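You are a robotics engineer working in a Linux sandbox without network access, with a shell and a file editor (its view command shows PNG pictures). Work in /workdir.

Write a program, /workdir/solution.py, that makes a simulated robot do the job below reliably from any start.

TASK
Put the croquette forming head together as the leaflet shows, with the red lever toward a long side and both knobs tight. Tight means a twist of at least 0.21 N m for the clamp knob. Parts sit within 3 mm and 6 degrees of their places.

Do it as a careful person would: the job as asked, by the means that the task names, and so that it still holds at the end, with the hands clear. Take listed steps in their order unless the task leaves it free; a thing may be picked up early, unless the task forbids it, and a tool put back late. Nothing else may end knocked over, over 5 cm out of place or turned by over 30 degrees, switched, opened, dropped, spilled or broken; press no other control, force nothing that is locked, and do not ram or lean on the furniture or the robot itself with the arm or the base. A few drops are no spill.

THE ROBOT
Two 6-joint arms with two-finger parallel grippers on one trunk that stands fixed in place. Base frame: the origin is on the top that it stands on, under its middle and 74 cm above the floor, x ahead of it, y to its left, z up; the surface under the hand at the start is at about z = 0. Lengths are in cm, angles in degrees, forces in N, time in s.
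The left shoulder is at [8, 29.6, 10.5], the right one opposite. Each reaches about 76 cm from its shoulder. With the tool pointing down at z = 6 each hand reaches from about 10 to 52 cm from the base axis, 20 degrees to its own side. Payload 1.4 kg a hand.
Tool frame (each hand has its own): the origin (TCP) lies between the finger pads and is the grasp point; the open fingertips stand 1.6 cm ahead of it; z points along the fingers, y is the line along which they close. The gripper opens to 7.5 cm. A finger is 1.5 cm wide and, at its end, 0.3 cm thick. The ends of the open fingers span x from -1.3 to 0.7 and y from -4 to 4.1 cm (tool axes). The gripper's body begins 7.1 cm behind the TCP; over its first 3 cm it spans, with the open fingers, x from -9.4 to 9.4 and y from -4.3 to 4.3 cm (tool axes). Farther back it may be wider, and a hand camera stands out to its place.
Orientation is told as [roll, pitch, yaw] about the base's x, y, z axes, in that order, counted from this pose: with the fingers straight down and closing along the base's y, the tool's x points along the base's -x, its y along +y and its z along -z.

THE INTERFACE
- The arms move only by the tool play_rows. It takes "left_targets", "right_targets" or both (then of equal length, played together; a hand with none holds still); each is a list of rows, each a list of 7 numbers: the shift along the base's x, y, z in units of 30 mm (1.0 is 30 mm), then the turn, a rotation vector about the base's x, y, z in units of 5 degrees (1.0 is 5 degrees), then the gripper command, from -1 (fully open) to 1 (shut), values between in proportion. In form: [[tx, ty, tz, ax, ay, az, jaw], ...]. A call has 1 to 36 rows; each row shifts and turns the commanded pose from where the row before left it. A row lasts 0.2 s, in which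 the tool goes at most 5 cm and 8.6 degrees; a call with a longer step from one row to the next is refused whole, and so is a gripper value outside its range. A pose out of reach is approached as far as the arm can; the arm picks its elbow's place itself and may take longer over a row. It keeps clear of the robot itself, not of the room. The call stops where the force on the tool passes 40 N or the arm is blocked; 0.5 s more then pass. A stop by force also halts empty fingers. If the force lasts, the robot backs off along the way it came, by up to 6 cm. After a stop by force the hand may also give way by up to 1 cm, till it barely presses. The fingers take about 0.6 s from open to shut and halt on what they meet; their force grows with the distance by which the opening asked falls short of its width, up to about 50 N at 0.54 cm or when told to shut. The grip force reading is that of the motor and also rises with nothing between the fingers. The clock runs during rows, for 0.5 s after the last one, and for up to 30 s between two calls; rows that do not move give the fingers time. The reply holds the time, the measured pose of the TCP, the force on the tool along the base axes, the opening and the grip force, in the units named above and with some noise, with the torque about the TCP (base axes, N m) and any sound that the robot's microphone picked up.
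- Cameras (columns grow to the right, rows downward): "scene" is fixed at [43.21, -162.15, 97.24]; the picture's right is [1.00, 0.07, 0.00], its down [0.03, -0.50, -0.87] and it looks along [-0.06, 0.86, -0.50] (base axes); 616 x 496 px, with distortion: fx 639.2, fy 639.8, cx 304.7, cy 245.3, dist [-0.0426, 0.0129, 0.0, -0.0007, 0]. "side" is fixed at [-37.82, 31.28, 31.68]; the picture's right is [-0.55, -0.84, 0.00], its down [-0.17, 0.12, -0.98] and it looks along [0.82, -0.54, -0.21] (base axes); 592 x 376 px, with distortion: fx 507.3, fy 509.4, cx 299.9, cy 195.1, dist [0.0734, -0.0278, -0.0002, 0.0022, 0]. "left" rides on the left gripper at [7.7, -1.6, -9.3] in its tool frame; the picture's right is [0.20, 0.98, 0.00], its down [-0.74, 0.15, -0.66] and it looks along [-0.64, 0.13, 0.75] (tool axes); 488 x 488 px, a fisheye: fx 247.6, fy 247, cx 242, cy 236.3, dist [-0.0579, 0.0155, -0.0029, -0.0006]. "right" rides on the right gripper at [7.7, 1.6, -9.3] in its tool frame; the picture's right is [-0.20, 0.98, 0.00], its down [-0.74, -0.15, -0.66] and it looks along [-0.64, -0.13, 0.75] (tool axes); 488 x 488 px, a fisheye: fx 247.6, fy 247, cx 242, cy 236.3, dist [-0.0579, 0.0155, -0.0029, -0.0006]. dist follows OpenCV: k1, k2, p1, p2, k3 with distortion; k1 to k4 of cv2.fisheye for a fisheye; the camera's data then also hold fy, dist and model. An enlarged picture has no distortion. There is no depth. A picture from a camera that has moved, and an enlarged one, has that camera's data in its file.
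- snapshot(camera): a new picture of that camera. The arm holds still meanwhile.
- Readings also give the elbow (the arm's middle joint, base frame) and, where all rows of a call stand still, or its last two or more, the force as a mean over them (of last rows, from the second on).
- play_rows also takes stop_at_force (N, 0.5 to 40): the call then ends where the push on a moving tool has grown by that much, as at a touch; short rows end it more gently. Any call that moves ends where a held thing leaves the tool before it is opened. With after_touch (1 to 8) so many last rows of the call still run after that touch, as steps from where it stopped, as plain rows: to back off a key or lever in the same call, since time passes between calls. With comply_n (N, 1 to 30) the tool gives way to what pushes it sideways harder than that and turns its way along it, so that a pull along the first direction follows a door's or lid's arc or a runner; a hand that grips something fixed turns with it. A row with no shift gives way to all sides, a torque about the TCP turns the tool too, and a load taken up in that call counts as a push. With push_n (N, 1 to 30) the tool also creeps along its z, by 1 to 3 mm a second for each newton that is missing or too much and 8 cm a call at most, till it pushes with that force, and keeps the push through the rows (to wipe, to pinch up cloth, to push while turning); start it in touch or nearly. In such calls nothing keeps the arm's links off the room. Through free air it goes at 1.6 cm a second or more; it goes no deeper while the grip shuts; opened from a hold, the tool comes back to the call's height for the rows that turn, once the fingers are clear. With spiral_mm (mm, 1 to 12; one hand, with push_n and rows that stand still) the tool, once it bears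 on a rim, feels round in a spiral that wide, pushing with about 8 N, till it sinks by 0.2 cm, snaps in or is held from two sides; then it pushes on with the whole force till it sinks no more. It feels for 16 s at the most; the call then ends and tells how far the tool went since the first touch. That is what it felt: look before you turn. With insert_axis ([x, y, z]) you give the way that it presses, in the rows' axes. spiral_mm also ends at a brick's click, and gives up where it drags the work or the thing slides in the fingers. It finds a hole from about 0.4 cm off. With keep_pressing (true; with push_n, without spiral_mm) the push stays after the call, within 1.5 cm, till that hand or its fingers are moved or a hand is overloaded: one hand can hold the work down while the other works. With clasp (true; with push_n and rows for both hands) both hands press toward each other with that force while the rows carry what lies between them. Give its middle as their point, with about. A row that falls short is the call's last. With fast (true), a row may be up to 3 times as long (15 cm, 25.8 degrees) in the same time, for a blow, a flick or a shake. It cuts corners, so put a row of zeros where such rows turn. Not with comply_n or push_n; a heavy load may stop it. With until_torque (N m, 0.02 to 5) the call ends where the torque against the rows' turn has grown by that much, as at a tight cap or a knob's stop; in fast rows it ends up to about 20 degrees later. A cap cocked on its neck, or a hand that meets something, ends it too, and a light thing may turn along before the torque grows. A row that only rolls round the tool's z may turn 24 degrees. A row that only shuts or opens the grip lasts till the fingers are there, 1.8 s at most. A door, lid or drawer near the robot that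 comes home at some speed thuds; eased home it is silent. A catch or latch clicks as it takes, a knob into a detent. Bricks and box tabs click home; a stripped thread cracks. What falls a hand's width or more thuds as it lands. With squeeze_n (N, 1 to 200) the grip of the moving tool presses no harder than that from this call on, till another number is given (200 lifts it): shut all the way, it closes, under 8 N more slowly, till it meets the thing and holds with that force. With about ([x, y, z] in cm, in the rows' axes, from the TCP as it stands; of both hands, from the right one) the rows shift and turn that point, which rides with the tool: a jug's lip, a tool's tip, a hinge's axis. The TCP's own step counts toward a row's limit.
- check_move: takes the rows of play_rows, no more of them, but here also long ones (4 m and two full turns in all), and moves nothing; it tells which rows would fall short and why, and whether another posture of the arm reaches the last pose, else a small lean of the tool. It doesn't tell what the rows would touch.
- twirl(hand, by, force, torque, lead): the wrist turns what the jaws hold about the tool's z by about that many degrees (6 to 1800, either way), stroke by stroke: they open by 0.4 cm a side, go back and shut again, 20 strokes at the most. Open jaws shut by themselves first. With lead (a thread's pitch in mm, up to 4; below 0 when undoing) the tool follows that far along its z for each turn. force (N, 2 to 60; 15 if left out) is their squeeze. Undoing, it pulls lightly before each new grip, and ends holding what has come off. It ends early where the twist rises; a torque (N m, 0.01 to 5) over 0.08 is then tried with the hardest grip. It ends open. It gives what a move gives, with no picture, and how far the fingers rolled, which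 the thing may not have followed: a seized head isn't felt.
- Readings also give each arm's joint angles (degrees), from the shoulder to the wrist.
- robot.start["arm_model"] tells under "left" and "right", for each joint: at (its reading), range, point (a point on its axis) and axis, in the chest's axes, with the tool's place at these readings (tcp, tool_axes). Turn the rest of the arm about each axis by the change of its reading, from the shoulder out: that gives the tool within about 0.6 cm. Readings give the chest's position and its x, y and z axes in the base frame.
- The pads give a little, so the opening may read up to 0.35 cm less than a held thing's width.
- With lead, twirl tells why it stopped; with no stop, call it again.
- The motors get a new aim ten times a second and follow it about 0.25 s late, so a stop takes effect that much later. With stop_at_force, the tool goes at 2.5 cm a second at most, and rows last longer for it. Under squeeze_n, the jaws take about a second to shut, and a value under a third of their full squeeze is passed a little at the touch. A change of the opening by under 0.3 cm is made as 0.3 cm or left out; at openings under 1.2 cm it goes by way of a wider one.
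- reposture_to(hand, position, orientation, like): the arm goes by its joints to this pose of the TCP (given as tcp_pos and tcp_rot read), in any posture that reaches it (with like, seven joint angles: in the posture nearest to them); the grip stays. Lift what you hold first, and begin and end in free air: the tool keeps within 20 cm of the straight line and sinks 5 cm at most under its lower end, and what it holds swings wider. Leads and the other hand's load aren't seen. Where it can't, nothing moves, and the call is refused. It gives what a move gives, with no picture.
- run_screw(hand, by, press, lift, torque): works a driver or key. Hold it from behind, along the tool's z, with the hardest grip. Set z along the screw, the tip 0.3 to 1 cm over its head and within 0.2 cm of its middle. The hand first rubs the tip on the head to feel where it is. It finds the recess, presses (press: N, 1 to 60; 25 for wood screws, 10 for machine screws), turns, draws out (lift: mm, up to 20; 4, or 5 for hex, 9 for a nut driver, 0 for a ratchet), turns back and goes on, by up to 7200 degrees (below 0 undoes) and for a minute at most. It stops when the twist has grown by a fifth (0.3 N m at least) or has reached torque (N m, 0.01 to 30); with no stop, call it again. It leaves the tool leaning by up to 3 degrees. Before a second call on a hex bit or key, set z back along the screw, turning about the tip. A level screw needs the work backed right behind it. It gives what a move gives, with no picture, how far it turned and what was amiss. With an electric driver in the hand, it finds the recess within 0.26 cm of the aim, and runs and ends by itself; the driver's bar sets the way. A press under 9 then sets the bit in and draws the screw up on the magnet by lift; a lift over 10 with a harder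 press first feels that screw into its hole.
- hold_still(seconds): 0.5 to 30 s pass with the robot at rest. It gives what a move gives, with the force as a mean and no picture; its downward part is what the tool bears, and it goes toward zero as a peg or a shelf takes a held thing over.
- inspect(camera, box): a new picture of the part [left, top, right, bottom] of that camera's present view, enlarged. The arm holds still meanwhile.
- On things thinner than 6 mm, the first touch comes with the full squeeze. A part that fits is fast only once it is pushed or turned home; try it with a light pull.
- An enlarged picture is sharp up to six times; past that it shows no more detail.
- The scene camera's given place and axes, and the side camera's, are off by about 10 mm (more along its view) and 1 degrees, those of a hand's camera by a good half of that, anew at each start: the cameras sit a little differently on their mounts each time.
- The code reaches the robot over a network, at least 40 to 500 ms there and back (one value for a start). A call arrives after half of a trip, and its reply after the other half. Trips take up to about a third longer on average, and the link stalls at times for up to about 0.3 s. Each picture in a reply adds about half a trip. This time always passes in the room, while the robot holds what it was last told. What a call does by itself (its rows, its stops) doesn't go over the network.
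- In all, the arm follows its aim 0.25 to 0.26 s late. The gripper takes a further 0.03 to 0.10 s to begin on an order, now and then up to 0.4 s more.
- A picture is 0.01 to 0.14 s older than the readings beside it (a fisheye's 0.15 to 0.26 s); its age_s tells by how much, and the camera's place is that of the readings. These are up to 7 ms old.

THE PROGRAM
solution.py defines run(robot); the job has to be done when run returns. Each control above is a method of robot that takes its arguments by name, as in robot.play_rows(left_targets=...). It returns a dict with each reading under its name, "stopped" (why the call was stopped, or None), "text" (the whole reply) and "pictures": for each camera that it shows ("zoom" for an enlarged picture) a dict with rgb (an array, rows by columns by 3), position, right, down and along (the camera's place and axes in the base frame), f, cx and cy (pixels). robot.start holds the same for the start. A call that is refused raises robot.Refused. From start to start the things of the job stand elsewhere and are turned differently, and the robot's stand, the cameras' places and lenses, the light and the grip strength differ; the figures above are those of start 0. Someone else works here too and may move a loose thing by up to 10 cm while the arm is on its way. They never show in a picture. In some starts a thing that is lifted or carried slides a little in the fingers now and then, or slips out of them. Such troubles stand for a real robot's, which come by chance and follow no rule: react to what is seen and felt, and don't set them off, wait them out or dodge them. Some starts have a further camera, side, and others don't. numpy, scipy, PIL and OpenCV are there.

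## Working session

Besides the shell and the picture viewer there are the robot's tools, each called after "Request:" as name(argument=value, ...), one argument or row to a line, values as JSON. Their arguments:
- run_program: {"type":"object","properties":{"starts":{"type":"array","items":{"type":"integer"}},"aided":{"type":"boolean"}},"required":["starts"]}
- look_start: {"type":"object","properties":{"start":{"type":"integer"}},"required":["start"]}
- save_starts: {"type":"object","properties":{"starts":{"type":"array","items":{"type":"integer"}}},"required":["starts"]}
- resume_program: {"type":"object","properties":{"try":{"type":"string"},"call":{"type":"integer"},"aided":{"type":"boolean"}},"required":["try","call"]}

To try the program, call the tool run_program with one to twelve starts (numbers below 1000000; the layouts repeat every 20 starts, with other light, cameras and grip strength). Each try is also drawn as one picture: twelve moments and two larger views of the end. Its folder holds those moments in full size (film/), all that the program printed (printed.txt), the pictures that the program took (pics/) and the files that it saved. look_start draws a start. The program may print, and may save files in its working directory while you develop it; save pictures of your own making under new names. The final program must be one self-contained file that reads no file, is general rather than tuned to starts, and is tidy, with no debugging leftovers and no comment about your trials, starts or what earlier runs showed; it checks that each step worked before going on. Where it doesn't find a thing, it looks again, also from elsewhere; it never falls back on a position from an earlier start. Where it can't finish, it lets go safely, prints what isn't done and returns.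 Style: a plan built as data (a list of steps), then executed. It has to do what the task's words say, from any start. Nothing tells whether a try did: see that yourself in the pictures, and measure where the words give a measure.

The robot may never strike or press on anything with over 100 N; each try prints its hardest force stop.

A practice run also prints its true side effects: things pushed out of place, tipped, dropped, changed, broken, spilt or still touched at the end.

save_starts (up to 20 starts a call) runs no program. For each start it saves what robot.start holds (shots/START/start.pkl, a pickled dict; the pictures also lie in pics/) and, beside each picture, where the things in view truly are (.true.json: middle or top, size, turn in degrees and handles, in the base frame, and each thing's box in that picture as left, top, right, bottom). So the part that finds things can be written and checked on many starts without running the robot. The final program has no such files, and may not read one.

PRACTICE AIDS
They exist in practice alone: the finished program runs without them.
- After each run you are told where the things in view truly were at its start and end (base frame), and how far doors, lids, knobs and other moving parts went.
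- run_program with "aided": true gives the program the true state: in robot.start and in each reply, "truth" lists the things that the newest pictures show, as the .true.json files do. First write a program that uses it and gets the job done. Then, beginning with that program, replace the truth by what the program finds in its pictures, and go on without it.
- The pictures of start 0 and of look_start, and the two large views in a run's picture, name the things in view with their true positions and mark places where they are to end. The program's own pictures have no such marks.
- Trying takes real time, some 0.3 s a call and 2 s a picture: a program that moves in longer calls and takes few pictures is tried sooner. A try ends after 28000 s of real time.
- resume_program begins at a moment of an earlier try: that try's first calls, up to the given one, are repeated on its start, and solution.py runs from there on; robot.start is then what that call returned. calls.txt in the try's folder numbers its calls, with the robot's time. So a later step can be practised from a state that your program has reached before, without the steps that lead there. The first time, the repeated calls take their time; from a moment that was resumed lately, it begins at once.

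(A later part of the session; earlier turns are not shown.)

```bash
cd /workdir; cat src/bench.py src/grasp.py src/plan.py src/debug.py
```

```text
# ---------------------------------------------------------------- the map of the table

COUNTS = {"plate": 1, "ring": 1, "bridge": 1, "jaw": 6, "nozzle": 1, "knob": 2, "tube": 1, "sleeve": 2}
TALLEST_PART = 4.5
Evidence = namedtuple("Evidence", "weight share T")


class Part:
    """A thing on the table; once it is fitted, seat is its place in the plate's frame."""

    def __init__(self, kind, T):
        self.kind, self.shape, self.T, self.seat = kind, SHAPES[kind], T, None

    def middle(self):
        return apply(self.T, middle_of(self.kind))

    def points(self):
        return apply(self.T, self.shape.points)


def is_free(relief, kind, T):
    """Whether next to nothing else stands where the part would."""
    inner = middle_of(kind) + 0.8 * (SHAPES[kind].points[::8] - middle_of(kind))
    return np.mean(relief.under(apply(T, inner), 0.0) > 0.1) < 0.1


def same_place(kind, A, B):
    near = np.linalg.norm(apply(A, middle_of(kind)) - apply(B, middle_of(kind))) < 0.8
    return near and (kind not in PERIODS or abs(wrap(yaw_of(A) - yaw_of(B), PERIODS[kind])) < 10)


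class Bench:
    """What stands where; used holds points at which there is known to be table."""

    def __init__(self, base):
        self.fixtures, self.parts = [(stands_shape(base), np.eye(4))], []
        self.used, self.bad_grasps = [], []

    @property
    def plate(self):
        return self.of("plate")[0]

    def of(self, kind):
        return [p for p in self.parts if p.kind == kind]

    def loose(self, kind):
        return [p for p in self.of(kind) if p.seat is None]

    def fitted(self):
        return [p for p in self.parts if p.seat is not None and p.kind != "plate"]

    def missing(self):
        return [kind for kind, count in COUNTS.items() if len(self.of(kind)) < count]

    def bodies(self, *without):
        return self.fixtures + [(p.shape, p.T) for p in self.parts if p not in without]

    def relief(self, *without):
        return Relief(self.bodies(*without))

    def skyline(self, carried=None):
        """What the hand has to pass over: the known things, and any part that could stand anywhere."""
        return Relief(self.bodies(carried)[1:], TALLEST_PART if self.parts else STUD_TOP - 1.5)

    def add(self, kind, T):
        part = Part(kind, T)
        part.seat = np.eye(4) if kind == "plate" else None
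        self.parts.append(part)
        self.used.append(part.points()[::10, :2])
        return part

    def forget(self, part):
        self.parts = [p for p in self.parts if p is not part]

    def put_plate(self, T):
        for part in self.parts:
            if part.seat is not None:
                part.T = laid_flat("plate", T) @ part.seat

    def sight_assembly(self, view, without=None):
        """The plate's frame as the picture shows it, going by the plate and all that is fitted to it."""
        fixed = [self.plate] + [p for p in self.fitted() if p is not without]
        fit = seek(view, [(p.shape, p.seat) for p in fixed], self.plate.T, CALIBRATED, self.bodies(*fixed))
        if fit.share < 0.4:
            raise Trouble("the base plate is not where it was")
        self.put_plate(fit.X)
        return fit.X

    def sight_guides(self, view, kind):
        """The plate's frame, going in the end only by the parts of one kind, which are to guide the next."""
        frame, eye = self.sight_assembly(view), inv(view.T)
        guides = [p for p in self.of(kind) if p.seat is not None]
        others = [(p.shape, eye @ (p.T if p.seat is None else frame @ p.seat)) for p in self.parts if p not in guides]
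        spread = [0.1, 0.1, 0.02, 0.001, 0.001, 0.01]
        return view.T @ fit_edges(view, [(p.shape, p.seat) for p in guides], eye @ frame, spread, others, reach=8).X

    def evidence(self, views, kind, T, *without):
        """How much the pictures show of the place T, how well they agree that such a part is there, and its pose."""
        votes, bodies, enough = [], self.bodies(*without), min(450, 0.3 * len(SHAPES[kind].points))
        for view in views:
            distance = np.linalg.norm(apply(T, middle_of(kind)) - view.T[:3, 3])
            if distance < 42:
                fit = fit_part(view, kind, T, others=bodies)
                votes.append((min(1.0, (25 / distance) ** 2) * min(1.0, fit.count / enough) ** 2, fit))
        weight = sum(w for w, _ in votes)
        if weight == 0:
            return Evidence(0.0, 0.0, T)
        best = max(votes, key=lambda v: v[0] * v[1].share)[1]
        return Evidence(weight, sum(w * fit.share for w, fit in votes) / weight, laid_flat(kind, best.X))

    def review(self, views):
        """Strike those loose parts off the map that the pictures show to be gone; tells whether there were any."""
        looked = [(p, self.evidence(views, p.kind, p.T, p)) for p in self.parts if p.seat is None]
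        gone = [part for part, seen in looked if seen.weight > 0.7 and seen.share < 0.33]
        for part in gone:
            self.forget(part)
        return bool(gone)

    def detect(self, views):
        """Add those of the missing parts that the pictures show."""
        guesses = {kind: [] for kind in self.missing()}
        for overhead in map(Overhead, views if guesses else []):
            for kind in guesses:
                guesses[kind] += overhead.matches(kind, COUNTS[kind] + 4)
        for kind in guesses:
            relief, candidates = self.relief(), []
            for _, T in sorted(guesses[kind], key=lambda m: -m[0]):
                if is_free(relief, kind, T) and not any(same_place(kind, T, U) for _, U in candidates):
                    seen = self.evidence(views, kind, T)
                    candidates.append((seen.share * seen.weight / (seen.weight + 0.12), seen.T))
            for support, T in sorted(candidates, key=lambda c: -c[0]):
                if support > 0.5 and kind in self.missing() and is_free(self.relief(), kind, T):
                    self.add(kind, T)


# ---------------------------------------------------------------- choosing grasps

# ways: where the fingertips go and how the hand is turned (part frame); twins: turns that leave the part alike;
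# rise: how far above its grasp the hand is clear of the part.
Grip = namedtuple("Grip", "ways width twins rise")
ALL_ROUND = range(0, 360, 5)
GRIPS = {
    "jaw": Grip([((PEG[0], PEG[1], 1.6), yaw) for yaw in range(0, 360, 15)], 1.2, [0], 2.3),
    "ring": Grip([((*polar(3.47, a), 0.03), a + side) for a in range(-45, 226, 15) for side in (90, -90)], 4.2, [0], 1.6),
    "bridge": Grip([((0, 0, 0.12), 0)], 5.5, [0, 180], 1.8),
    "sleeve": Grip([((0, 0, 1.7), 0)], 1.8, ALL_ROUND, 2.4),
    "knob": Grip([((0, 0, 0.6), 0), ((0, 0, 1.15), 0)], 2.9, ALL_ROUND, 2.2),
    "nozzle": Grip([((0, 0, 1.8), 0)], 4.0, ALL_ROUND, 2.5),
    "tube": Grip([((0, 0, 3.3), 0)], 2.4, ALL_ROUND, 2.1),
}
GRIP_POINT = np.array([-0.1, 0.0, FINGER_TIP])
LEANS = (0, 7, 14, 20, 26, 32, 38, 42, 45, 47, 49, 51, -12, -24)
STEEPEST_FITTING = 26
PICK_GAP, RELEASE_GAP = 1.7, 0.8
BAD_GRASP = np.array([0.2, 0.2, 0.2, 0.8])
ROLLS = (0, 14, -14, 22, -22)
EASY_GRASP, DETOUR_COST = 3.0, 1.5
Grasp = namedtuple("Grasp", "cost part hand target")
NO_GRASP = Grasp(np.inf, None, None, None)


def hand_on(way, lean):
    """The tool's pose in the part's frame."""
    point, yaw = way
    slope = np.sin(np.radians(lean))
    return tool_pose(np.add(point, (*polar(0.5 * max(slope, 0), yaw), 0.45 * abs(slope))), yaw, lean) @ pose(p=-GRIP_POINT)


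def awkwardness(arm, relief, T, opening, rise, sway=0.0):
    """A cost for having the hand at T and up to rise above it; infinite where it cannot be."""
    top = T if arm.margin(T) <= 1.5 else arm.above(T, rise, sway)
    margin = min(arm.margin(T), arm.margin(top))
    if margin <= 1.5:
        return np.inf
    points = hand_points(round(opening, 1))
    points = apply(T, points) + (0.15 - 0.09 * (np.linalg.norm(points, axis=1) - 3.5).clip(0))[:, None] * UP
    if relief.clearance(points, 0.25) < 0:
        return np.inf
    tight = sum(cost for room, cost in ((0.5, 1.0), (1.0, 0.5), (1.75, 0.25)) if relief.clearance(points, room) < 0)
    return tight + 0.08 * max(0, 12 - margin) + 0.15 * max(arm.stretch(T), arm.stretch(top) - 4) + 0.3 * arm.joints(T)[5] ** 2


def rolled(hand, roll):
    """The hand tipped sideways about its fingertips."""
    tips = pose(p=apply(hand, GRIP_POINT))
    return tips @ pose(turn(np.radians(roll) * unit(cross(hand[:3, 1], UP)))) @ inv(tips) @ hand


def best_grasp(arm, bench, parts, targets, rise, steepest=90, roll=0):
    """The easiest way to take one of the parts to one of the target poses."""
    grip, best = GRIPS[parts[0].kind], NO_GRASP
    reliefs, opening = [bench.relief(part) for part in parts], min(FULL_OPENING, grip.width + PICK_GAP)
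    there = reliefs[0] if len(parts) == 1 else bench.relief()
    for lean in LEANS:
        for way in grip.ways if 0.03 * abs(lean) < best.cost and abs(lean) <= steepest else ():
            turned = [flat(0, 0, twin) @ hand_on(way, lean) for twin in grip.twins]
            picks = [(awkwardness(arm, relief, part.T @ rolled(G, roll), opening, grip.rise, 0.5), part, G)
                     for part, relief in zip(parts, reliefs) for G in turned
                     if not any(np.allclose(part.T @ rolled(G, roll), bad, rtol=0, atol=BAD_GRASP) for bad in bench.bad_grasps)]
            cost, part, G = min(picks, key=lambda p: p[0], default=(np.inf, None, None))
            cost += 0.03 * abs(lean) + 0.05 * abs(roll)
            for target, put in product(targets, turned) if cost < best.cost else ():
                total = cost + awkwardness(arm, there, target @ put, grip.width + RELEASE_GAP, rise)
                if total < best.cost:
                    best = Grasp(total, part, rolled(G, roll), target @ put @ inv(G))
    return best


def nearer_grasp(arm, bench, parts):
    """A way to move one of the parts to a free spot; the hand tips sideways only if it must."""
    best = NO_GRASP
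    for roll, part in product(ROLLS, parts):
        if best.cost > EASY_GRASP:
            best = min(best, best_grasp(arm, bench, [part], free_spots(arm, bench, part), 2.0, roll=roll), key=lambda g: g.cost)
    return best


def choose_grasp(arm, bench, parts, targets, rise):
    """The grasp to go on with, and whether it takes a part to a target or only to a better place."""
    direct = best_grasp(arm, bench, parts, targets, rise, STEEPEST_FITTING)
    detour = nearer_grasp(arm, bench, parts) if direct.cost > EASY_GRASP else NO_GRASP
    return (detour, False) if detour.cost + DETOUR_COST < direct.cost else (direct, True)


def free_spots(arm, bench, part):
    """Poses on empty table, amid the places where parts have lain and within easy reach."""
    relief, spots = bench.relief(part), []
    known = cv2.convexHull(np.vstack(bench.used).astype(np.float32))
    for radius, azimuth, yaw in product((28, 34, 40), range(-20, 80, 8), range(0, PERIODS.get(part.kind, 45), 45)):
        x, y = arm.chain.base[:2] + polar(radius, azimuth)
        T = flat(x, y, yaw) @ pose(p=-middle_of(part.kind))
        if cv2.pointPolygonTest(known, (x, y), True) > 3 and relief.under(apply(T, part.shape.points[::6]), 2.5).max() < 0.05:
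            spots.append(T)
    return spots


STROKE_STEP, KNOB_OPENING = 10, 4.6


def best_stroke(arm, bench, knob):
    """Poses of the hand about the knob's foot, in clockwise order, for the longest stroke that the arm can make."""
    foot, relief, best = pose(p=knob.T[:3, 3]), bench.relief(knob), []
    azimuth, _ = arm.polar(knob.middle())
    for lean in (0, 7, 14, 20, 26, 32):
        hands = [hand_on(((0, 0, 0.7), azimuth + a), lean) for a in range(90, -91, -STROKE_STEP)]
        runs = groupby(hands, lambda hand: np.isfinite(awkwardness(arm, relief, raised(foot @ hand, -0.8), KNOB_OPENING, 1.5)))
        longest = max((list(run) for possible, run in runs if possible), key=len, default=[])
        if len(longest) > len(best) + 2:
            best = longest
    if len(best) < 5:
        raise Trouble("the hand cannot turn the knob")
    return best


# ---------------------------------------------------------------- the plan

# seats: where the part may end (plate frame); onto: the parts that guide it; depth: how far it goes down on them;
# bias: how far to one side it starts, to keep off its neighbours.
Fitting = namedtuple("Fitting", "name kind seats onto depth bias", defaults=[(0, 0, 0)])
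Screwing = namedtuple("Screwing", "name seat")
JAW_BIASES = [(0, 0, 0)] + [(0.03, 0.06, 0)] * 4 + [(0.07, 0.015, 0)]
JAW_LEVEL = PLATE_TOP + JAW_TOP
BRIDGE_LEVEL = PLATE_TOP + SLEEVE_TOP
KNOB_LEVEL = BRIDGE_LEVEL + BRIDGE_TOP
THREAD_LEVEL = KNOB_LEVEL + 0.78
NOZZLE_LEVEL = KNOB_LEVEL - SPIGOT
STUDS = (("first", -STUD_X), ("second", STUD_X))
PLAN = [
    *(Fitting(f"jaw {k + 1} on its pin", "jaw", [flat(0, 0, 60 * k, PLATE_TOP)], "plate", JAW_TOP, bias)
      for k, bias in enumerate(JAW_BIASES)),
    Fitting("drive ring over the pegs", "ring", [flat(0, 0, yaw, JAW_LEVEL) for yaw in (0, 180)], "jaw", 1.6),
    *(Fitting(f"{which} sleeve on its stud", "sleeve", [flat(x, 0, 0, PLATE_TOP)], "plate", STUD_TOP - PLATE_TOP) for which, x in STUDS),
    Fitting("bridge on the studs", "bridge", [flat(0, 0, 0, BRIDGE_LEVEL)], "plate", STUD_TOP - BRIDGE_LEVEL),
    *(step for which, x in STUDS for step in (
        Fitting(f"{which} knob on its stud", "knob", [flat(x, 0, 0, THREAD_LEVEL)], "plate", STUD_TOP - THREAD_LEVEL),
        Screwing(f"{which} knob screwed tight", flat(x, 0, 0, KNOB_LEVEL)))),
    Fitting("nozzle in the bridge", "nozzle", [flat(0, 0, 0, NOZZLE_LEVEL)], "bridge", SPIGOT),
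    Fitting("filling tube in the nozzle", "tube", [flat(0, 0, 0, NOZZLE_LEVEL + NOZZLE_TOP - SHANK)], "nozzle", SHANK),
]


# ================= development layer (not part of the final program)
import pickle as _pk, time as _time, traceback as _tb, os as _os
np.set_printoptions(precision=2, suppress=True, linewidth=220)
_LOG = open('log.txt', 'w'); _T0 = _time.time(); _VIEWS = []; _FITS = []; _DEG = np.array([1, 1, 1, 57.3, 57.3, 57.3]); _ST = {'n': 0, 'job': None, 'truth': []}
def note(*a):
    print('%4d %4.0f' % (_ST['n'], _time.time() - _T0), *a, file=_LOG, flush=True)
class _Robot:
    def __init__(s, r): s.r = r; s.start = r.start; s.Refused = r.Refused; s.calls = []; s.C = read_pose(r.start, 'right'); s.chain = Chain(r.start, 'right') if 'arm_model' in r.start else Chain(_pk.load(open(RESUME, 'rb'))['start'], 'right')
    def __getattr__(s, n):
        def f(**k):
            r = getattr(s.r, n)(**k); _ST['n'] += 1
            for row in k.get('right_targets', ()):
                s.C = pose(turn(np.radians(5 * np.array(row[3:6]))) @ s.C[:3, :3], s.C[:3, 3] + 3 * np.array(row[:3]))
            if r.get('stopped') or 'out of reach' in r.get('text', ''): s.C = read_pose(r, 'right')
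            r['cmd'] = np.degrees(s.chain.inverse(s.C))
            s.calls.append((n, {a: b for a, b in k.items() if 'targets' not in a}, {a: b for a, b in r.items() if a not in ('pictures', 'text')}))
            odd = [l for l in r.get('text', '').split('\n') if l.strip() and not l.startswith(('t:', 'left_', 'right_', 'chest', 'right joints allow', 'left joints allow'))]
            if odd and n not in ('inspect', 'snapshot'): note('TEXT', [l[:400] for l in odd])
            if _ST['n'] >= STOP_AT: raise KeyError('stop')
            if r.get('stopped'): note('STOPPED', r['stopped'][:90], r.get('right_tcp_pos'), 'w', r.get('right_grip_width'))
            if np.linalg.norm(r.get('right_force', 0)) > 15: note('FORCE', r['right_force'])
            return r
        return f
_look = Arm.look
def _look2(s, box=None):
    v = _look(s, box); v.id = len(_VIEWS)
    _VIEWS.append({k: x for k, x in v.__dict__.items() if k not in ('rgb', 'image', 'field', 'hidden')} | {'n': _ST['n'], 'mount': s.mount}); return v
Arm.look = _look2
_NAME = {id(s): k for k, s in SHAPES.items()}
_fit_edges = fit_edges
def fit_edges(view, bodies, X, spread, others=(), reach=10, prior=None):
    f = _fit_edges(view, bodies, X, spread, others, reach, prior)
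    if _ST.get('rec') and hasattr(view, 'id'):
        nm = lambda B: [(_NAME.get(id(s)), b) for s, b in B if id(s) in _NAME]
        _FITS.append((view.id, nm(bodies), f.X, nm(others), f.share, X if prior is None else prior, spread))
        note('   fit v%d %s share %.2f n %d' % (view.id, _NAME.get(id(bodies[0][0])), f.share, f.count), gap(X if prior is None else prior, f.X) * _DEG)
    return f
def _wrap(cls, name, after=None, before=None):
    old = getattr(cls, name)
    def f(s, *a, **k):
        if before: before(s, *a, **k)
        r = old(s, *a, **k)
        if after: after(s, r, *a, **k)
        return r
    setattr(cls, name, f)
def _base(A, B): return np.r_[B[:3, 3] - A[:3, 3], np.degrees(turn_of(B[:3, :3] @ A[:3, :3].T))]
_F = lambda arm: np.array(arm.reply.get('right_force'))
def _quiet(cls, name):
    old = getattr(cls, name)
    def f(*a, **k):
        was = _ST.get('rec'); _ST['rec'] = False
        try: return old(*a, **k)
        finally: _ST['rec'] = was
    setattr(cls, name, f)
for _c, _n in ((Bench, 'detect'), (Bench, 'review'), (Scout, 'survey'), (Scout, 'find_plate_again')): _quiet(_c, _n)
_wrap(Arm, 'settle', lambda s, r, T, *a: note('   settle', _base(T, s.tool()), _F(s), 'q', np.degrees(s.chain.inverse(s.read())).round(), 'cmd-q', (s.reply['cmd'] - np.degrees(s.chain.inverse(s.read()))).round(1)))
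_wrap(Arm, 'calibrate', lambda s, r, S, F, P: note('calibrate', len(S), len(F), np.degrees(s.offsets), gap(s.given_mount, s.mount) * _DEG, 'rms', np.array([gap(s.chain.forward(q + s.offsets) @ s.mount, r @ inv(f.X)) for q, f in S]).std(0) * _DEG))
_wrap(Arm, 'lower', lambda s, r, T: note('   lower', _base(T, s.tool()), _F(s)))
_wrap(Arm, 'touch_down', lambda s, r, m: note('   touched', s.tool()[:3, 3], s.goal()[:3, 3], _F(s)))
_wrap(Hand, 'pick', lambda s, r, g, w: note('  picked w %.2f' % s.arm.opening(), 'hold vs plan', gap(inv(g.hand), s.hold) * _DEG), lambda s, g, w: note('  pick', g.part.kind, 'cost %.1f' % g.cost, 'az/r', np.array(s.arm.polar(g.part.middle())), 'q', np.degrees(s.arm.joints(g.part.T @ g.hand)).round(), 'lean %.0f' % tilt_of(g.hand)))
_wrap(Hand, 'slid_hold', lambda s, r, *a: note('  SLID?', gap(s.hold, r) * _DEG))
_wrap(Hand, 'set_down', None, lambda s, T: note('  SETDOWN', s.part.kind, T[:2, 3]))
_wrap(Fitter, 'level', lambda s, r, T: note('  level', gap(T, s.arm.tool() @ s.hand.hold) * _DEG, _F(s.arm)))
_wrap(Fitter, 'insert', None, lambda s, T: note('  insert'))
_wrap(Fitter, 'check_seat', None, lambda s, *a: note('  check'))
_wrap(Screwer, 'sight_knob', lambda s, r, *a: note('  KNOB height %.2f' % r, 'plate', s.bench.plate.T[:2, 3], round(yaw_of(s.bench.plate.T), 1)))
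_wrap(Screwer, 'run_down', lambda s, r, *a: note('  RUN %.2f' % r, 'w', s.arm.opening()))
_wrap(Screwer, 'tighten', lambda s, r, f, st, idle: note('  TIGHTEN', r, 'idle %.2f' % idle, np.array([c[2]['right_ft_torque'][2] for c in _ST['robot'].calls[_ST['t0']:]])), lambda s, *a: _ST.update(t0=len(_ST['robot'].calls)))
_wrap(Bench, 'forget', None, lambda s, p: note('  FORGET', p.kind, p.middle()))
_wrap(Bench, 'add', lambda s, p, *a: note('  part', p.kind, p.middle()[:2], round(yaw_of(p.T))))
_wrap(Scout, 'search', lambda s, r, p: note('SEARCHED', s.bench.missing()), lambda s, p: note('SEARCH', p))
_wrap(Scout, 'survey', lambda s, r: note('SURVEYED', s.bench.missing()))
_wrap(Scout, 'find_plate_again', lambda s, r: note('REPLATE', gap(_ST['pl'], s.bench.plate.T) * _DEG), lambda s: _ST.update(pl=s.bench.plate.T))
def _stock(job, step, troubled):
    if job.bench.parts and not troubled: _save(job, PLAN.index(step))
    note('STEP', PLAN.index(step), step.name, 'AGAIN' * troubled)
_wrap(Job, 'take_stock', None, _stock)
_misalignment = misalignment
def misalignment(kind, miss):
    r = _misalignment(kind, miss); note('  MISS %.3f' % r, miss * _DEG); return r
_print = print
def print(*a, **k):
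    if 'file' not in k: note('TROUBLE', *a)
    _print(*a, **k)
def _save(job, k):
    a, b = job.arm, job.bench
    _pk.dump(dict(offsets=a.offsets, mount=a.mount, given=a.given_mount, aim=a.aim, asked=a.asked, parts=[(p.kind, p.T, p.seat) for p in b.parts], done={n: b.parts.index(p) for n, p in job.done.items() if p in b.parts}, leaflet=b.fixtures[1][1], used=b.used, n=_ST['n'], start={k: x for k, x in _ST['start'].items() if k != 'pictures'} | {'pictures': {'right': _ST['start']['pictures']['right']}}), open('state%d.pkl' % k, 'wb'))
def _restore(robot, fn):
    d = _pk.load(open(fn, 'rb')); robot.start = _ST['start'] = d['start']; job = Job(robot); a, b = job.arm, job.bench
    a.offsets, a.mount, a.aim, a.asked = d['offsets'], d['mount'], d['aim'], d['asked']
    for kind, T, seat in d['parts']: b.add(kind, T).seat = seat
    job.done = {n: b.parts[i] for n, i in d['done'].items()}
    b.fixtures.append((SHAPES['leaflet'], d['leaflet'])); b.used = d['used']; _ST['n'] = d['n']
    a.reply = robot.hold_still(seconds=0.5)
    return job
RESUME = None; SKIP = (); STOP_AT = 10**9
_run = run
def run(robot):
    robot = _ST['robot'] = _Robot(robot); _ST['start'] = robot.start; _ST['rec'] = True
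    PLAN[:] = [s for k, s in enumerate(PLAN) if k not in SKIP]
    try:
        if RESUME:
            job = _restore(robot, RESUME); job.work(); job.withdraw(); print([s.name for s in job.pending()])
        else: _run(robot)
    except Exception as e:
        note('FAILED', repr(e), _tb.format_exc()[-900:]); print('FAILED', repr(e))
    print('calls', _ST['n'], 'time', round(_time.time() - _T0), 'cpu', round(_time.process_time()), 'MB', __import__('resource').getrusage(0).ru_maxrss // 1000)
    _pk.dump((_VIEWS, _FITS, robot.calls), open('dbg.pkl', 'wb'))
```

```bash
cd /workdir; cat src/shapes.py
```

```text
# ---------------------------------------------------------------- part models (cm)

def arc(cx, cy, r, a0=0.0, a1=360.0, step=0.1):
    n = max(4, int(abs(np.radians(a1 - a0)) * r / step), int(abs(a1 - a0) / 10))
    a = np.radians(np.linspace(a0, a1, n + 1))
    return np.c_[cx + r * np.cos(a), cy + r * np.sin(a)]


def resample(loop, step=0.1):
    """Evenly spaced points and unit tangents of a closed outline."""
    loop = np.vstack([loop, loop[:1]])
    seg = np.diff(loop, axis=0)
    length = np.hypot(*seg.T)
    keep = length > 1e-9
    first, seg, length = loop[:-1][keep], seg[keep], length[keep]
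    ends = np.cumsum(length)
    n = max(24, int(ends[-1] / step))
    s = (np.arange(n) + 0.5) * ends[-1] / n
    i = np.searchsorted(ends, s)
    along = seg[i] / length[i, None]
    return first[i] + along * (s - ends[i] + length[i])[:, None], along


class Slab:
    """An outline with round holes, extruded from z0 to z1."""

    CELL = 0.04

    def __init__(self, outline, holes, z0, z1):
        self.z0, self.z1, self.holes, self.depth = z0, z1, holes, None
        self.outline = outline
        self.middle = (outline.min(0) + outline.max(0)) / 2
        self.radius = np.hypot(*(outline - self.middle).T).max()

    def tiers(self):
        """Outlines, each with the height that the body has within it."""
        return [(self.z1, self.outline)]

    def inside(self, xy):
        """How deep points lie within the outline (negative outside)."""
        half = self.radius + 1.0
        if self.depth is None:
            n = int(2 * half / self.CELL) + 1
            mask = np.zeros((n, n), np.uint8)
            cells = lambda p: np.round((p - self.middle + half) / self.CELL * 16).astype(np.int32)
            cv2.fillPoly(mask, [cells(self.outline)], 1, shift=4)
            for hole in self.holes:
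                cv2.fillPoly(mask, [cells(arc(*hole))], 0, shift=4)
            self.depth = (cv2.distanceTransform(mask, cv2.DIST_L2, 5) - 1.0
                          - cv2.distanceTransform(1 - mask, cv2.DIST_L2, 5)) * self.CELL
        ij = np.clip(((xy - self.middle + half) / self.CELL + 0.5).astype(int), 0, len(self.depth) - 1)
        return self.depth[ij[..., 1], ij[..., 0]]

    def blocks(self, P, eye, grow):
        """Which sight lines from the points P to the eye pass through the slab."""
        d = eye - P
        dz = np.where(np.abs(d[:, 2]) < 1e-6, 1e-6, d[:, 2])
        ta, tb = (self.z0 - grow - P[:, 2]) / dz, (self.z1 + grow - P[:, 2]) / dz
        o, e = P[:, :2] - self.middle, d[:, :2]
        a, b = (e * e).sum(1) + 1e-9, (o * e).sum(1)
        disc = b * b - a * ((o * o).sum(1) - (self.radius + grow) ** 2)
        root = np.sqrt(np.maximum(disc, 0))
        t0 = np.maximum(np.maximum(np.minimum(ta, tb), (-b - root) / a), 0)
        t1 = np.minimum(np.minimum(np.maximum(ta, tb), (-b + root) / a), 1)
        hit = (disc > 0) & (t1 > t0)
        i = np.nonzero(hit)[0]
        if len(i):
            t = t0[i, None] + (t1 - t0)[i, None] * np.linspace(0, 1, 9)
            hit[i] = (self.inside(P[i, None, :2] + t[..., None] * e[i, None]) > -grow).any(1)
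        return hit


class Solid:
    """The convex hull of some points."""

    def __init__(self, points):
        self.points, self.planes = points, ConvexHull(points).equations

    def tiers(self):
        z = self.points[:, 2]
        chords = np.linspace(self.points[:, None], self.points[None], 60).reshape(-1, 3)
        levels = np.arange(z.min(), z.max() - 0.5, 1.0)
        return [(level + 1.0, cv2.convexHull(chords[chords[:, 2] >= level, :2].astype(np.float32))[:, 0]) for level in levels]

    def blocks(self, P, eye, grow):
        at_point = P @ self.planes[:, :3].T + self.planes[:, 3] - grow
        at_eye = self.planes[:, :3] @ eye + self.planes[:, 3] - grow
        t = at_point / (at_point - at_eye + 1e-9)
        enters = np.where(at_point > 0, np.where(at_eye > 0, 2, t), 0).max(1)
        return enters < np.where(at_eye > 0, t, 1).min(1)


class Shape:
    """A part as edges to look for in pictures and slabs that hide them."""

    def __init__(self):
        self.points, self.tangents = np.zeros((0, 3)), np.zeros((0, 3))
        self.posts, self.slabs = [], []

    def rim(self, loop, z):
        p, t = resample(loop)
        self.points = np.vstack([self.points, np.c_[p, np.full(len(p), z)]])
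        self.tangents = np.vstack([self.tangents, np.c_[t, np.zeros(len(t))]])

    def line(self, corners, step=0.1):
        for a, b in zip(corners[:-1], corners[1:]):
            n = max(1, int(np.linalg.norm(b - a) / step))
            self.points = np.vstack([self.points, a + (b - a) * (np.arange(n)[:, None] + 0.5) / n])
            self.tangents = np.vstack([self.tangents, np.tile(unit(b - a), (n, 1))])
        return self

    def slab(self, outline, holes, z0, z1, corners=()):
        self.slabs.append(Slab(outline, holes, z0, z1))
        for loop in [outline] + [arc(*h) for h in holes]:
            self.rim(loop, z0)
            self.rim(loop, z1)
        self.posts += [(x, y, 0.0, z0, z1) for x, y in corners]
        return self

    def post(self, x, y, r, z0, z1, bevel=0.0, bore=0.0, mouth=0.0, foot=True):
        """An upright cylinder with a bevelled top and, optionally, a countersunk bore."""
        self.slabs.append(Slab(arc(x, y, r), [(x, y, bore + mouth)] if bore else [], z0, z1 - bevel))
        self.posts.append((x, y, r, z0, z1 - bevel))
        self.rim(arc(x, y, r), z1 - bevel)
        if foot:
            self.rim(arc(x, y, r), z0)
        if bevel:
            self.slabs.append(Slab(arc(x, y, r - bevel / 2), [(x, y, bore + mouth)] if bore else [], z0, z1))
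            self.rim(arc(x, y, r - bevel), z1)
        if bore:
            self.rim(arc(x, y, bore + mouth), z1)
        if mouth:
            self.rim(arc(x, y, bore), z1 - mouth)
        return self

    def edges(self, eye):
        """Edge points and tangents, with the posts' outlines as seen from the eye."""
        P, T = [self.points], [self.tangents]
        for x, y, r, z0, z1 in self.posts:
            n = max(3, int((z1 - z0) / 0.1))
            z = z0 + (z1 - z0) * (np.arange(n) + 1.0) / (n + 1)
            reach = np.hypot(eye[0] - x, eye[1] - y)
            if reach < 1.5 * r:
                continue
            toward, spread = np.arctan2(eye[1] - y, eye[0] - x), np.arccos(r / reach)
            for a in (toward + spread, toward - spread)[:2 if r else 1]:
                P.append(np.c_[np.full(n, x + r * np.cos(a)), np.full(n, y + r * np.sin(a)), z])
                T.append(np.tile(UP, (n, 1)))
        return np.vstack(P), np.vstack(T)

    def blocks(self, P, eye, grow):
        hit = np.zeros(len(P), bool)
        for slab in self.slabs:
            hit |= slab.blocks(P, eye, grow)
        return hit


def polar(r, deg):
    return r * np.cos(np.radians(deg)), r * np.sin(np.radians(deg))


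PLATE_TOP, STUD_X, STUD_TOP, PIN_TOP = 1.6, 7.84, 7.28, 2.71
PIN = np.array([4.695, 0.577, 0.0])
PEG = np.array([2.905, 1.112, 0.0])
JAW_TOP, RING_TOP, SLEEVE_TOP, BRIDGE_TOP, KNOB_TOP, NOZZLE_TOP, TUBE_TOP = 1.4, 0.6, 3.2, 1.0, 1.8, 3.4, 4.4
SPIGOT, SHANK, LEVER = 0.9, 3.0, 8.6
JAW_TIP = np.array([0.152, 1.16])
SIXTHS = [about_z(60 * k) for k in range(6)]


def make_shapes():
    corners = [arc(x * 7.91, y * 4.905, 1.58, a, a + 90) for x, y, a in ((1, 1, 0), (-1, 1, 90), (-1, -1, 180), (1, -1, 270))]
    plate = Shape().slab(np.vstack(corners), [(0, 0, 1.56)], 0.48, PLATE_TOP)
    for R in SIXTHS:
        plate.post(*(R @ PIN)[:2], 0.295, PLATE_TOP, PIN_TOP, bevel=0.11)
    for x in (STUD_X, -STUD_X):
        plate.post(x, 0, 0.385, PLATE_TOP, STUD_TOP, bevel=0.06)

    sector = np.vstack([JAW_TIP, arc(0, 0, 5.802, -19.15, 39.2)])
    jaw = Shape().slab(sector, [(*PIN[:2], 0.375)], 0.02, JAW_TOP - 0.015, corners=sector[[0, 1, -1]])
    jaw.post(*PEG[:2], 0.6, JAW_TOP - 0.015, 3.0, bevel=0.15, foot=False)

    disc = np.vstack([arc(0, 0, 5.585, -77.5, 257.5), arc(0, -8.7, 1.21, 180, 360)])
    ring = Shape().slab(disc, [(0, 0, 1.495)] + [(*(R @ [2.891, 1.112, 0])[:2], 0.755) for R in SIXTHS], 0, RING_TOP)
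    ring.post(0, -LEVER, 0.895, RING_TOP, 3.4, bevel=0.2)

    bar = np.vstack([arc(7.8, 0, 1.571, -81, 81), [[0.23, 2.768], [-0.23, 2.768]],
                     arc(-7.8, 0, 1.571, 99, 261), [[-0.23, -2.768], [0.23, -2.768]]])
    bridge = Shape().slab(bar, [(0, 0, 1.576), (7.8, 0, 0.49), (-7.8, 0, 0.49)], 0.03, BRIDGE_TOP - 0.01)

    def on_board(x, up):
        return np.array([x, up * np.sin(np.radians(27.3)), up * np.cos(np.radians(27.3))])

    leaflet = Shape().line([on_board(-21, 29.6), on_board(-21, 0), on_board(21, 0), on_board(21, 29.6)], 0.4)
    for up in (9.6, 18.1, 26.5):
        leaflet.line([on_board(-20, up), on_board(20, up)], 1.0)
    for x in (-10, 0, 10):
        leaflet.line([on_board(x, 1), on_board(x, 26.5)], 1.0)
    leaflet.slabs.append(Solid(np.array([p for x in (-21, 21) for p in (on_board(x, 0), on_board(x, 29.6), (x, 19.3, 0))])))
    return {
        "leaflet": leaflet, "plate": plate, "jaw": jaw, "ring": ring, "bridge": bridge,
        "sleeve": Shape().post(0, 0, 0.89, 0.03, SLEEVE_TOP - 0.02, bore=0.45, mouth=0.1),
        "knob": Shape().post(0, 0, 1.472, 0.38, KNOB_TOP, bore=0.455).post(0, 0, 1.05, 0, 0.38),
        "nozzle": Shape().post(0, 0, 1.985, SPIGOT + 0.02, NOZZLE_TOP - 0.01, bore=0.855, mouth=0.145).post(0, 0, 1.49, 0.07, SPIGOT + 0.02),
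        "tube": Shape().post(0, 0, 1.185, SHANK + 0.01, TUBE_TOP - 0.01, bore=0.505).post(0, 0, 0.8, 0.07, SHANK + 0.01),
    }


SHAPES = make_shapes()

# Cross sections of a finger from its tip up: front z, x and outer y; back z, x and outer y; inner y.
FINGER = np.array([[1.6, 0.5, 0.28, 1.6, -0.53, 0.17, 0.0], [1.27, 0.52, 0.335, 1.0, -1.07, 0.27, -0.02],
                   [-1.16, 0.536, 0.76, -0.63, -2.61, 0.8, 0.05], [-3.2, 0.556, 1.6, -3.17, -4.86, 1.7, 0.21],
                   [-4.6, 0.6, 2.15, -4.1, -7.0, 2.2, 0.3], [-6.0, 0.6, 2.3, -4.6, -9.3, 2.3, 0.35]])
FINGER_TIP, FULL_OPENING = 1.6, 7.5


def box_corners(xs, ys, zs):
    return np.array([(x, y, z) for x in xs for y in ys for z in zs], float)


def stands_shape(base):
    """The robot's own column and the feet of its arms; base is where one arm stands."""
    stands = Shape().post(0, 0, 5.0, 0, 4.5).post(0, 0, 3.2, 0, 45)
    for y in (base[1], -base[1]):
        foot = box_corners((0.5, 9), (y - 10, y + 10), (0,))[[0, 1, 3, 2], :2]
        stands.post(base[0], y, 5.2, 0, 22).slab(foot, [], 0, 0.6)
    return stands


def finger_corners(opening):
    """Per finger and section: the front inner, front outer, back outer and back inner corner (tool frame)."""
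    one = np.array([[(xf, yi, zf), (xf, yf, zf), (xb, yb, zb), (xb, yi, zb)] for zf, xf, yf, zb, xb, yb, yi in FINGER])
    one[..., 1] += opening / 2
    return one, one * [1, -1, 1]


def gripper_shape(opening):
    """The gripper as what it hides from the hand's camera."""
    shape = Shape()
    for finger in finger_corners(opening):
        shape.slabs += [Solid(finger[i:i + 2].reshape(-1, 3)) for i in range(len(FINGER) - 1)]
    shape.slabs.append(Solid(box_corners((-9.3, 1.4), (-6.3, 6.3), (-22, -6.0))))
    return shape


def finger_outline(opening):
    """The edges of the open fingers that stand out against the table."""
    shape = Shape()
    for finger in finger_corners(opening):
        shape.line(np.vstack([finger[3::-1, 1], finger[0, 0], finger[:4, 3]]), 0.04)
    return shape


def patch(a, b, c, step=0.55):
    """Points that fill the parallelogram with the corner a and its neighbours b and c."""
    a, b, c = (np.asarray(v, float) for v in (a, b, c))
    s, t = (np.linspace(0, 1, 2 + int(np.linalg.norm(v - a) / step)) for v in (b, c))
    return (a + s[:, None, None] * (b - a) + t[:, None] * (c - a)).reshape(-1, 3)


@lru_cache(maxsize=None)
def hand_points(opening):
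    """Points on those sides of the fingers, gripper, camera and wrist that could touch things (tool frame)."""
    points = []
    for finger in finger_corners(opening):
        for low, high in zip(finger[:-1], finger[1:]):
            for corners in np.linspace(low, high, 2 + int(np.abs(high - low).max() / 0.45)):
                for a, b in ((0, 1), (1, 2), (2, 3), (3, 0)):
                    points.append(np.linspace(corners[a], corners[b], 2 + int(np.abs(corners[a] - corners[b]).max() / 0.9)))
    half = max(4.4, opening / 2 + 2.6)
    points.append(patch((-9.4, -half, -6.2), (1.4, -half, -6.2), (-9.4, half, -6.2), 0.8))
    points.append(patch((1.4, -half, -6.2), (1.4, -half, -9.0), (1.4, half, -6.2), 0.8))
    camera = [(6.2, -8.9), (9.3, -8.9), (10.1, -10.1), (10.1, -12.5)]
    for (x0, z0), (x1, z1) in zip(camera[:-1], camera[1:]):
        points.append(patch((x0, -0.6, z0), (x1, -0.6, z1), (x0, 3.8, z0), 0.8))
    for z in (-13.0, -20.0):
        wrist = arc(-4.4, 0, 7.0, step=1.0)
        points.append(np.c_[wrist, np.full(len(wrist), z)])
    return np.vstack(points)
```

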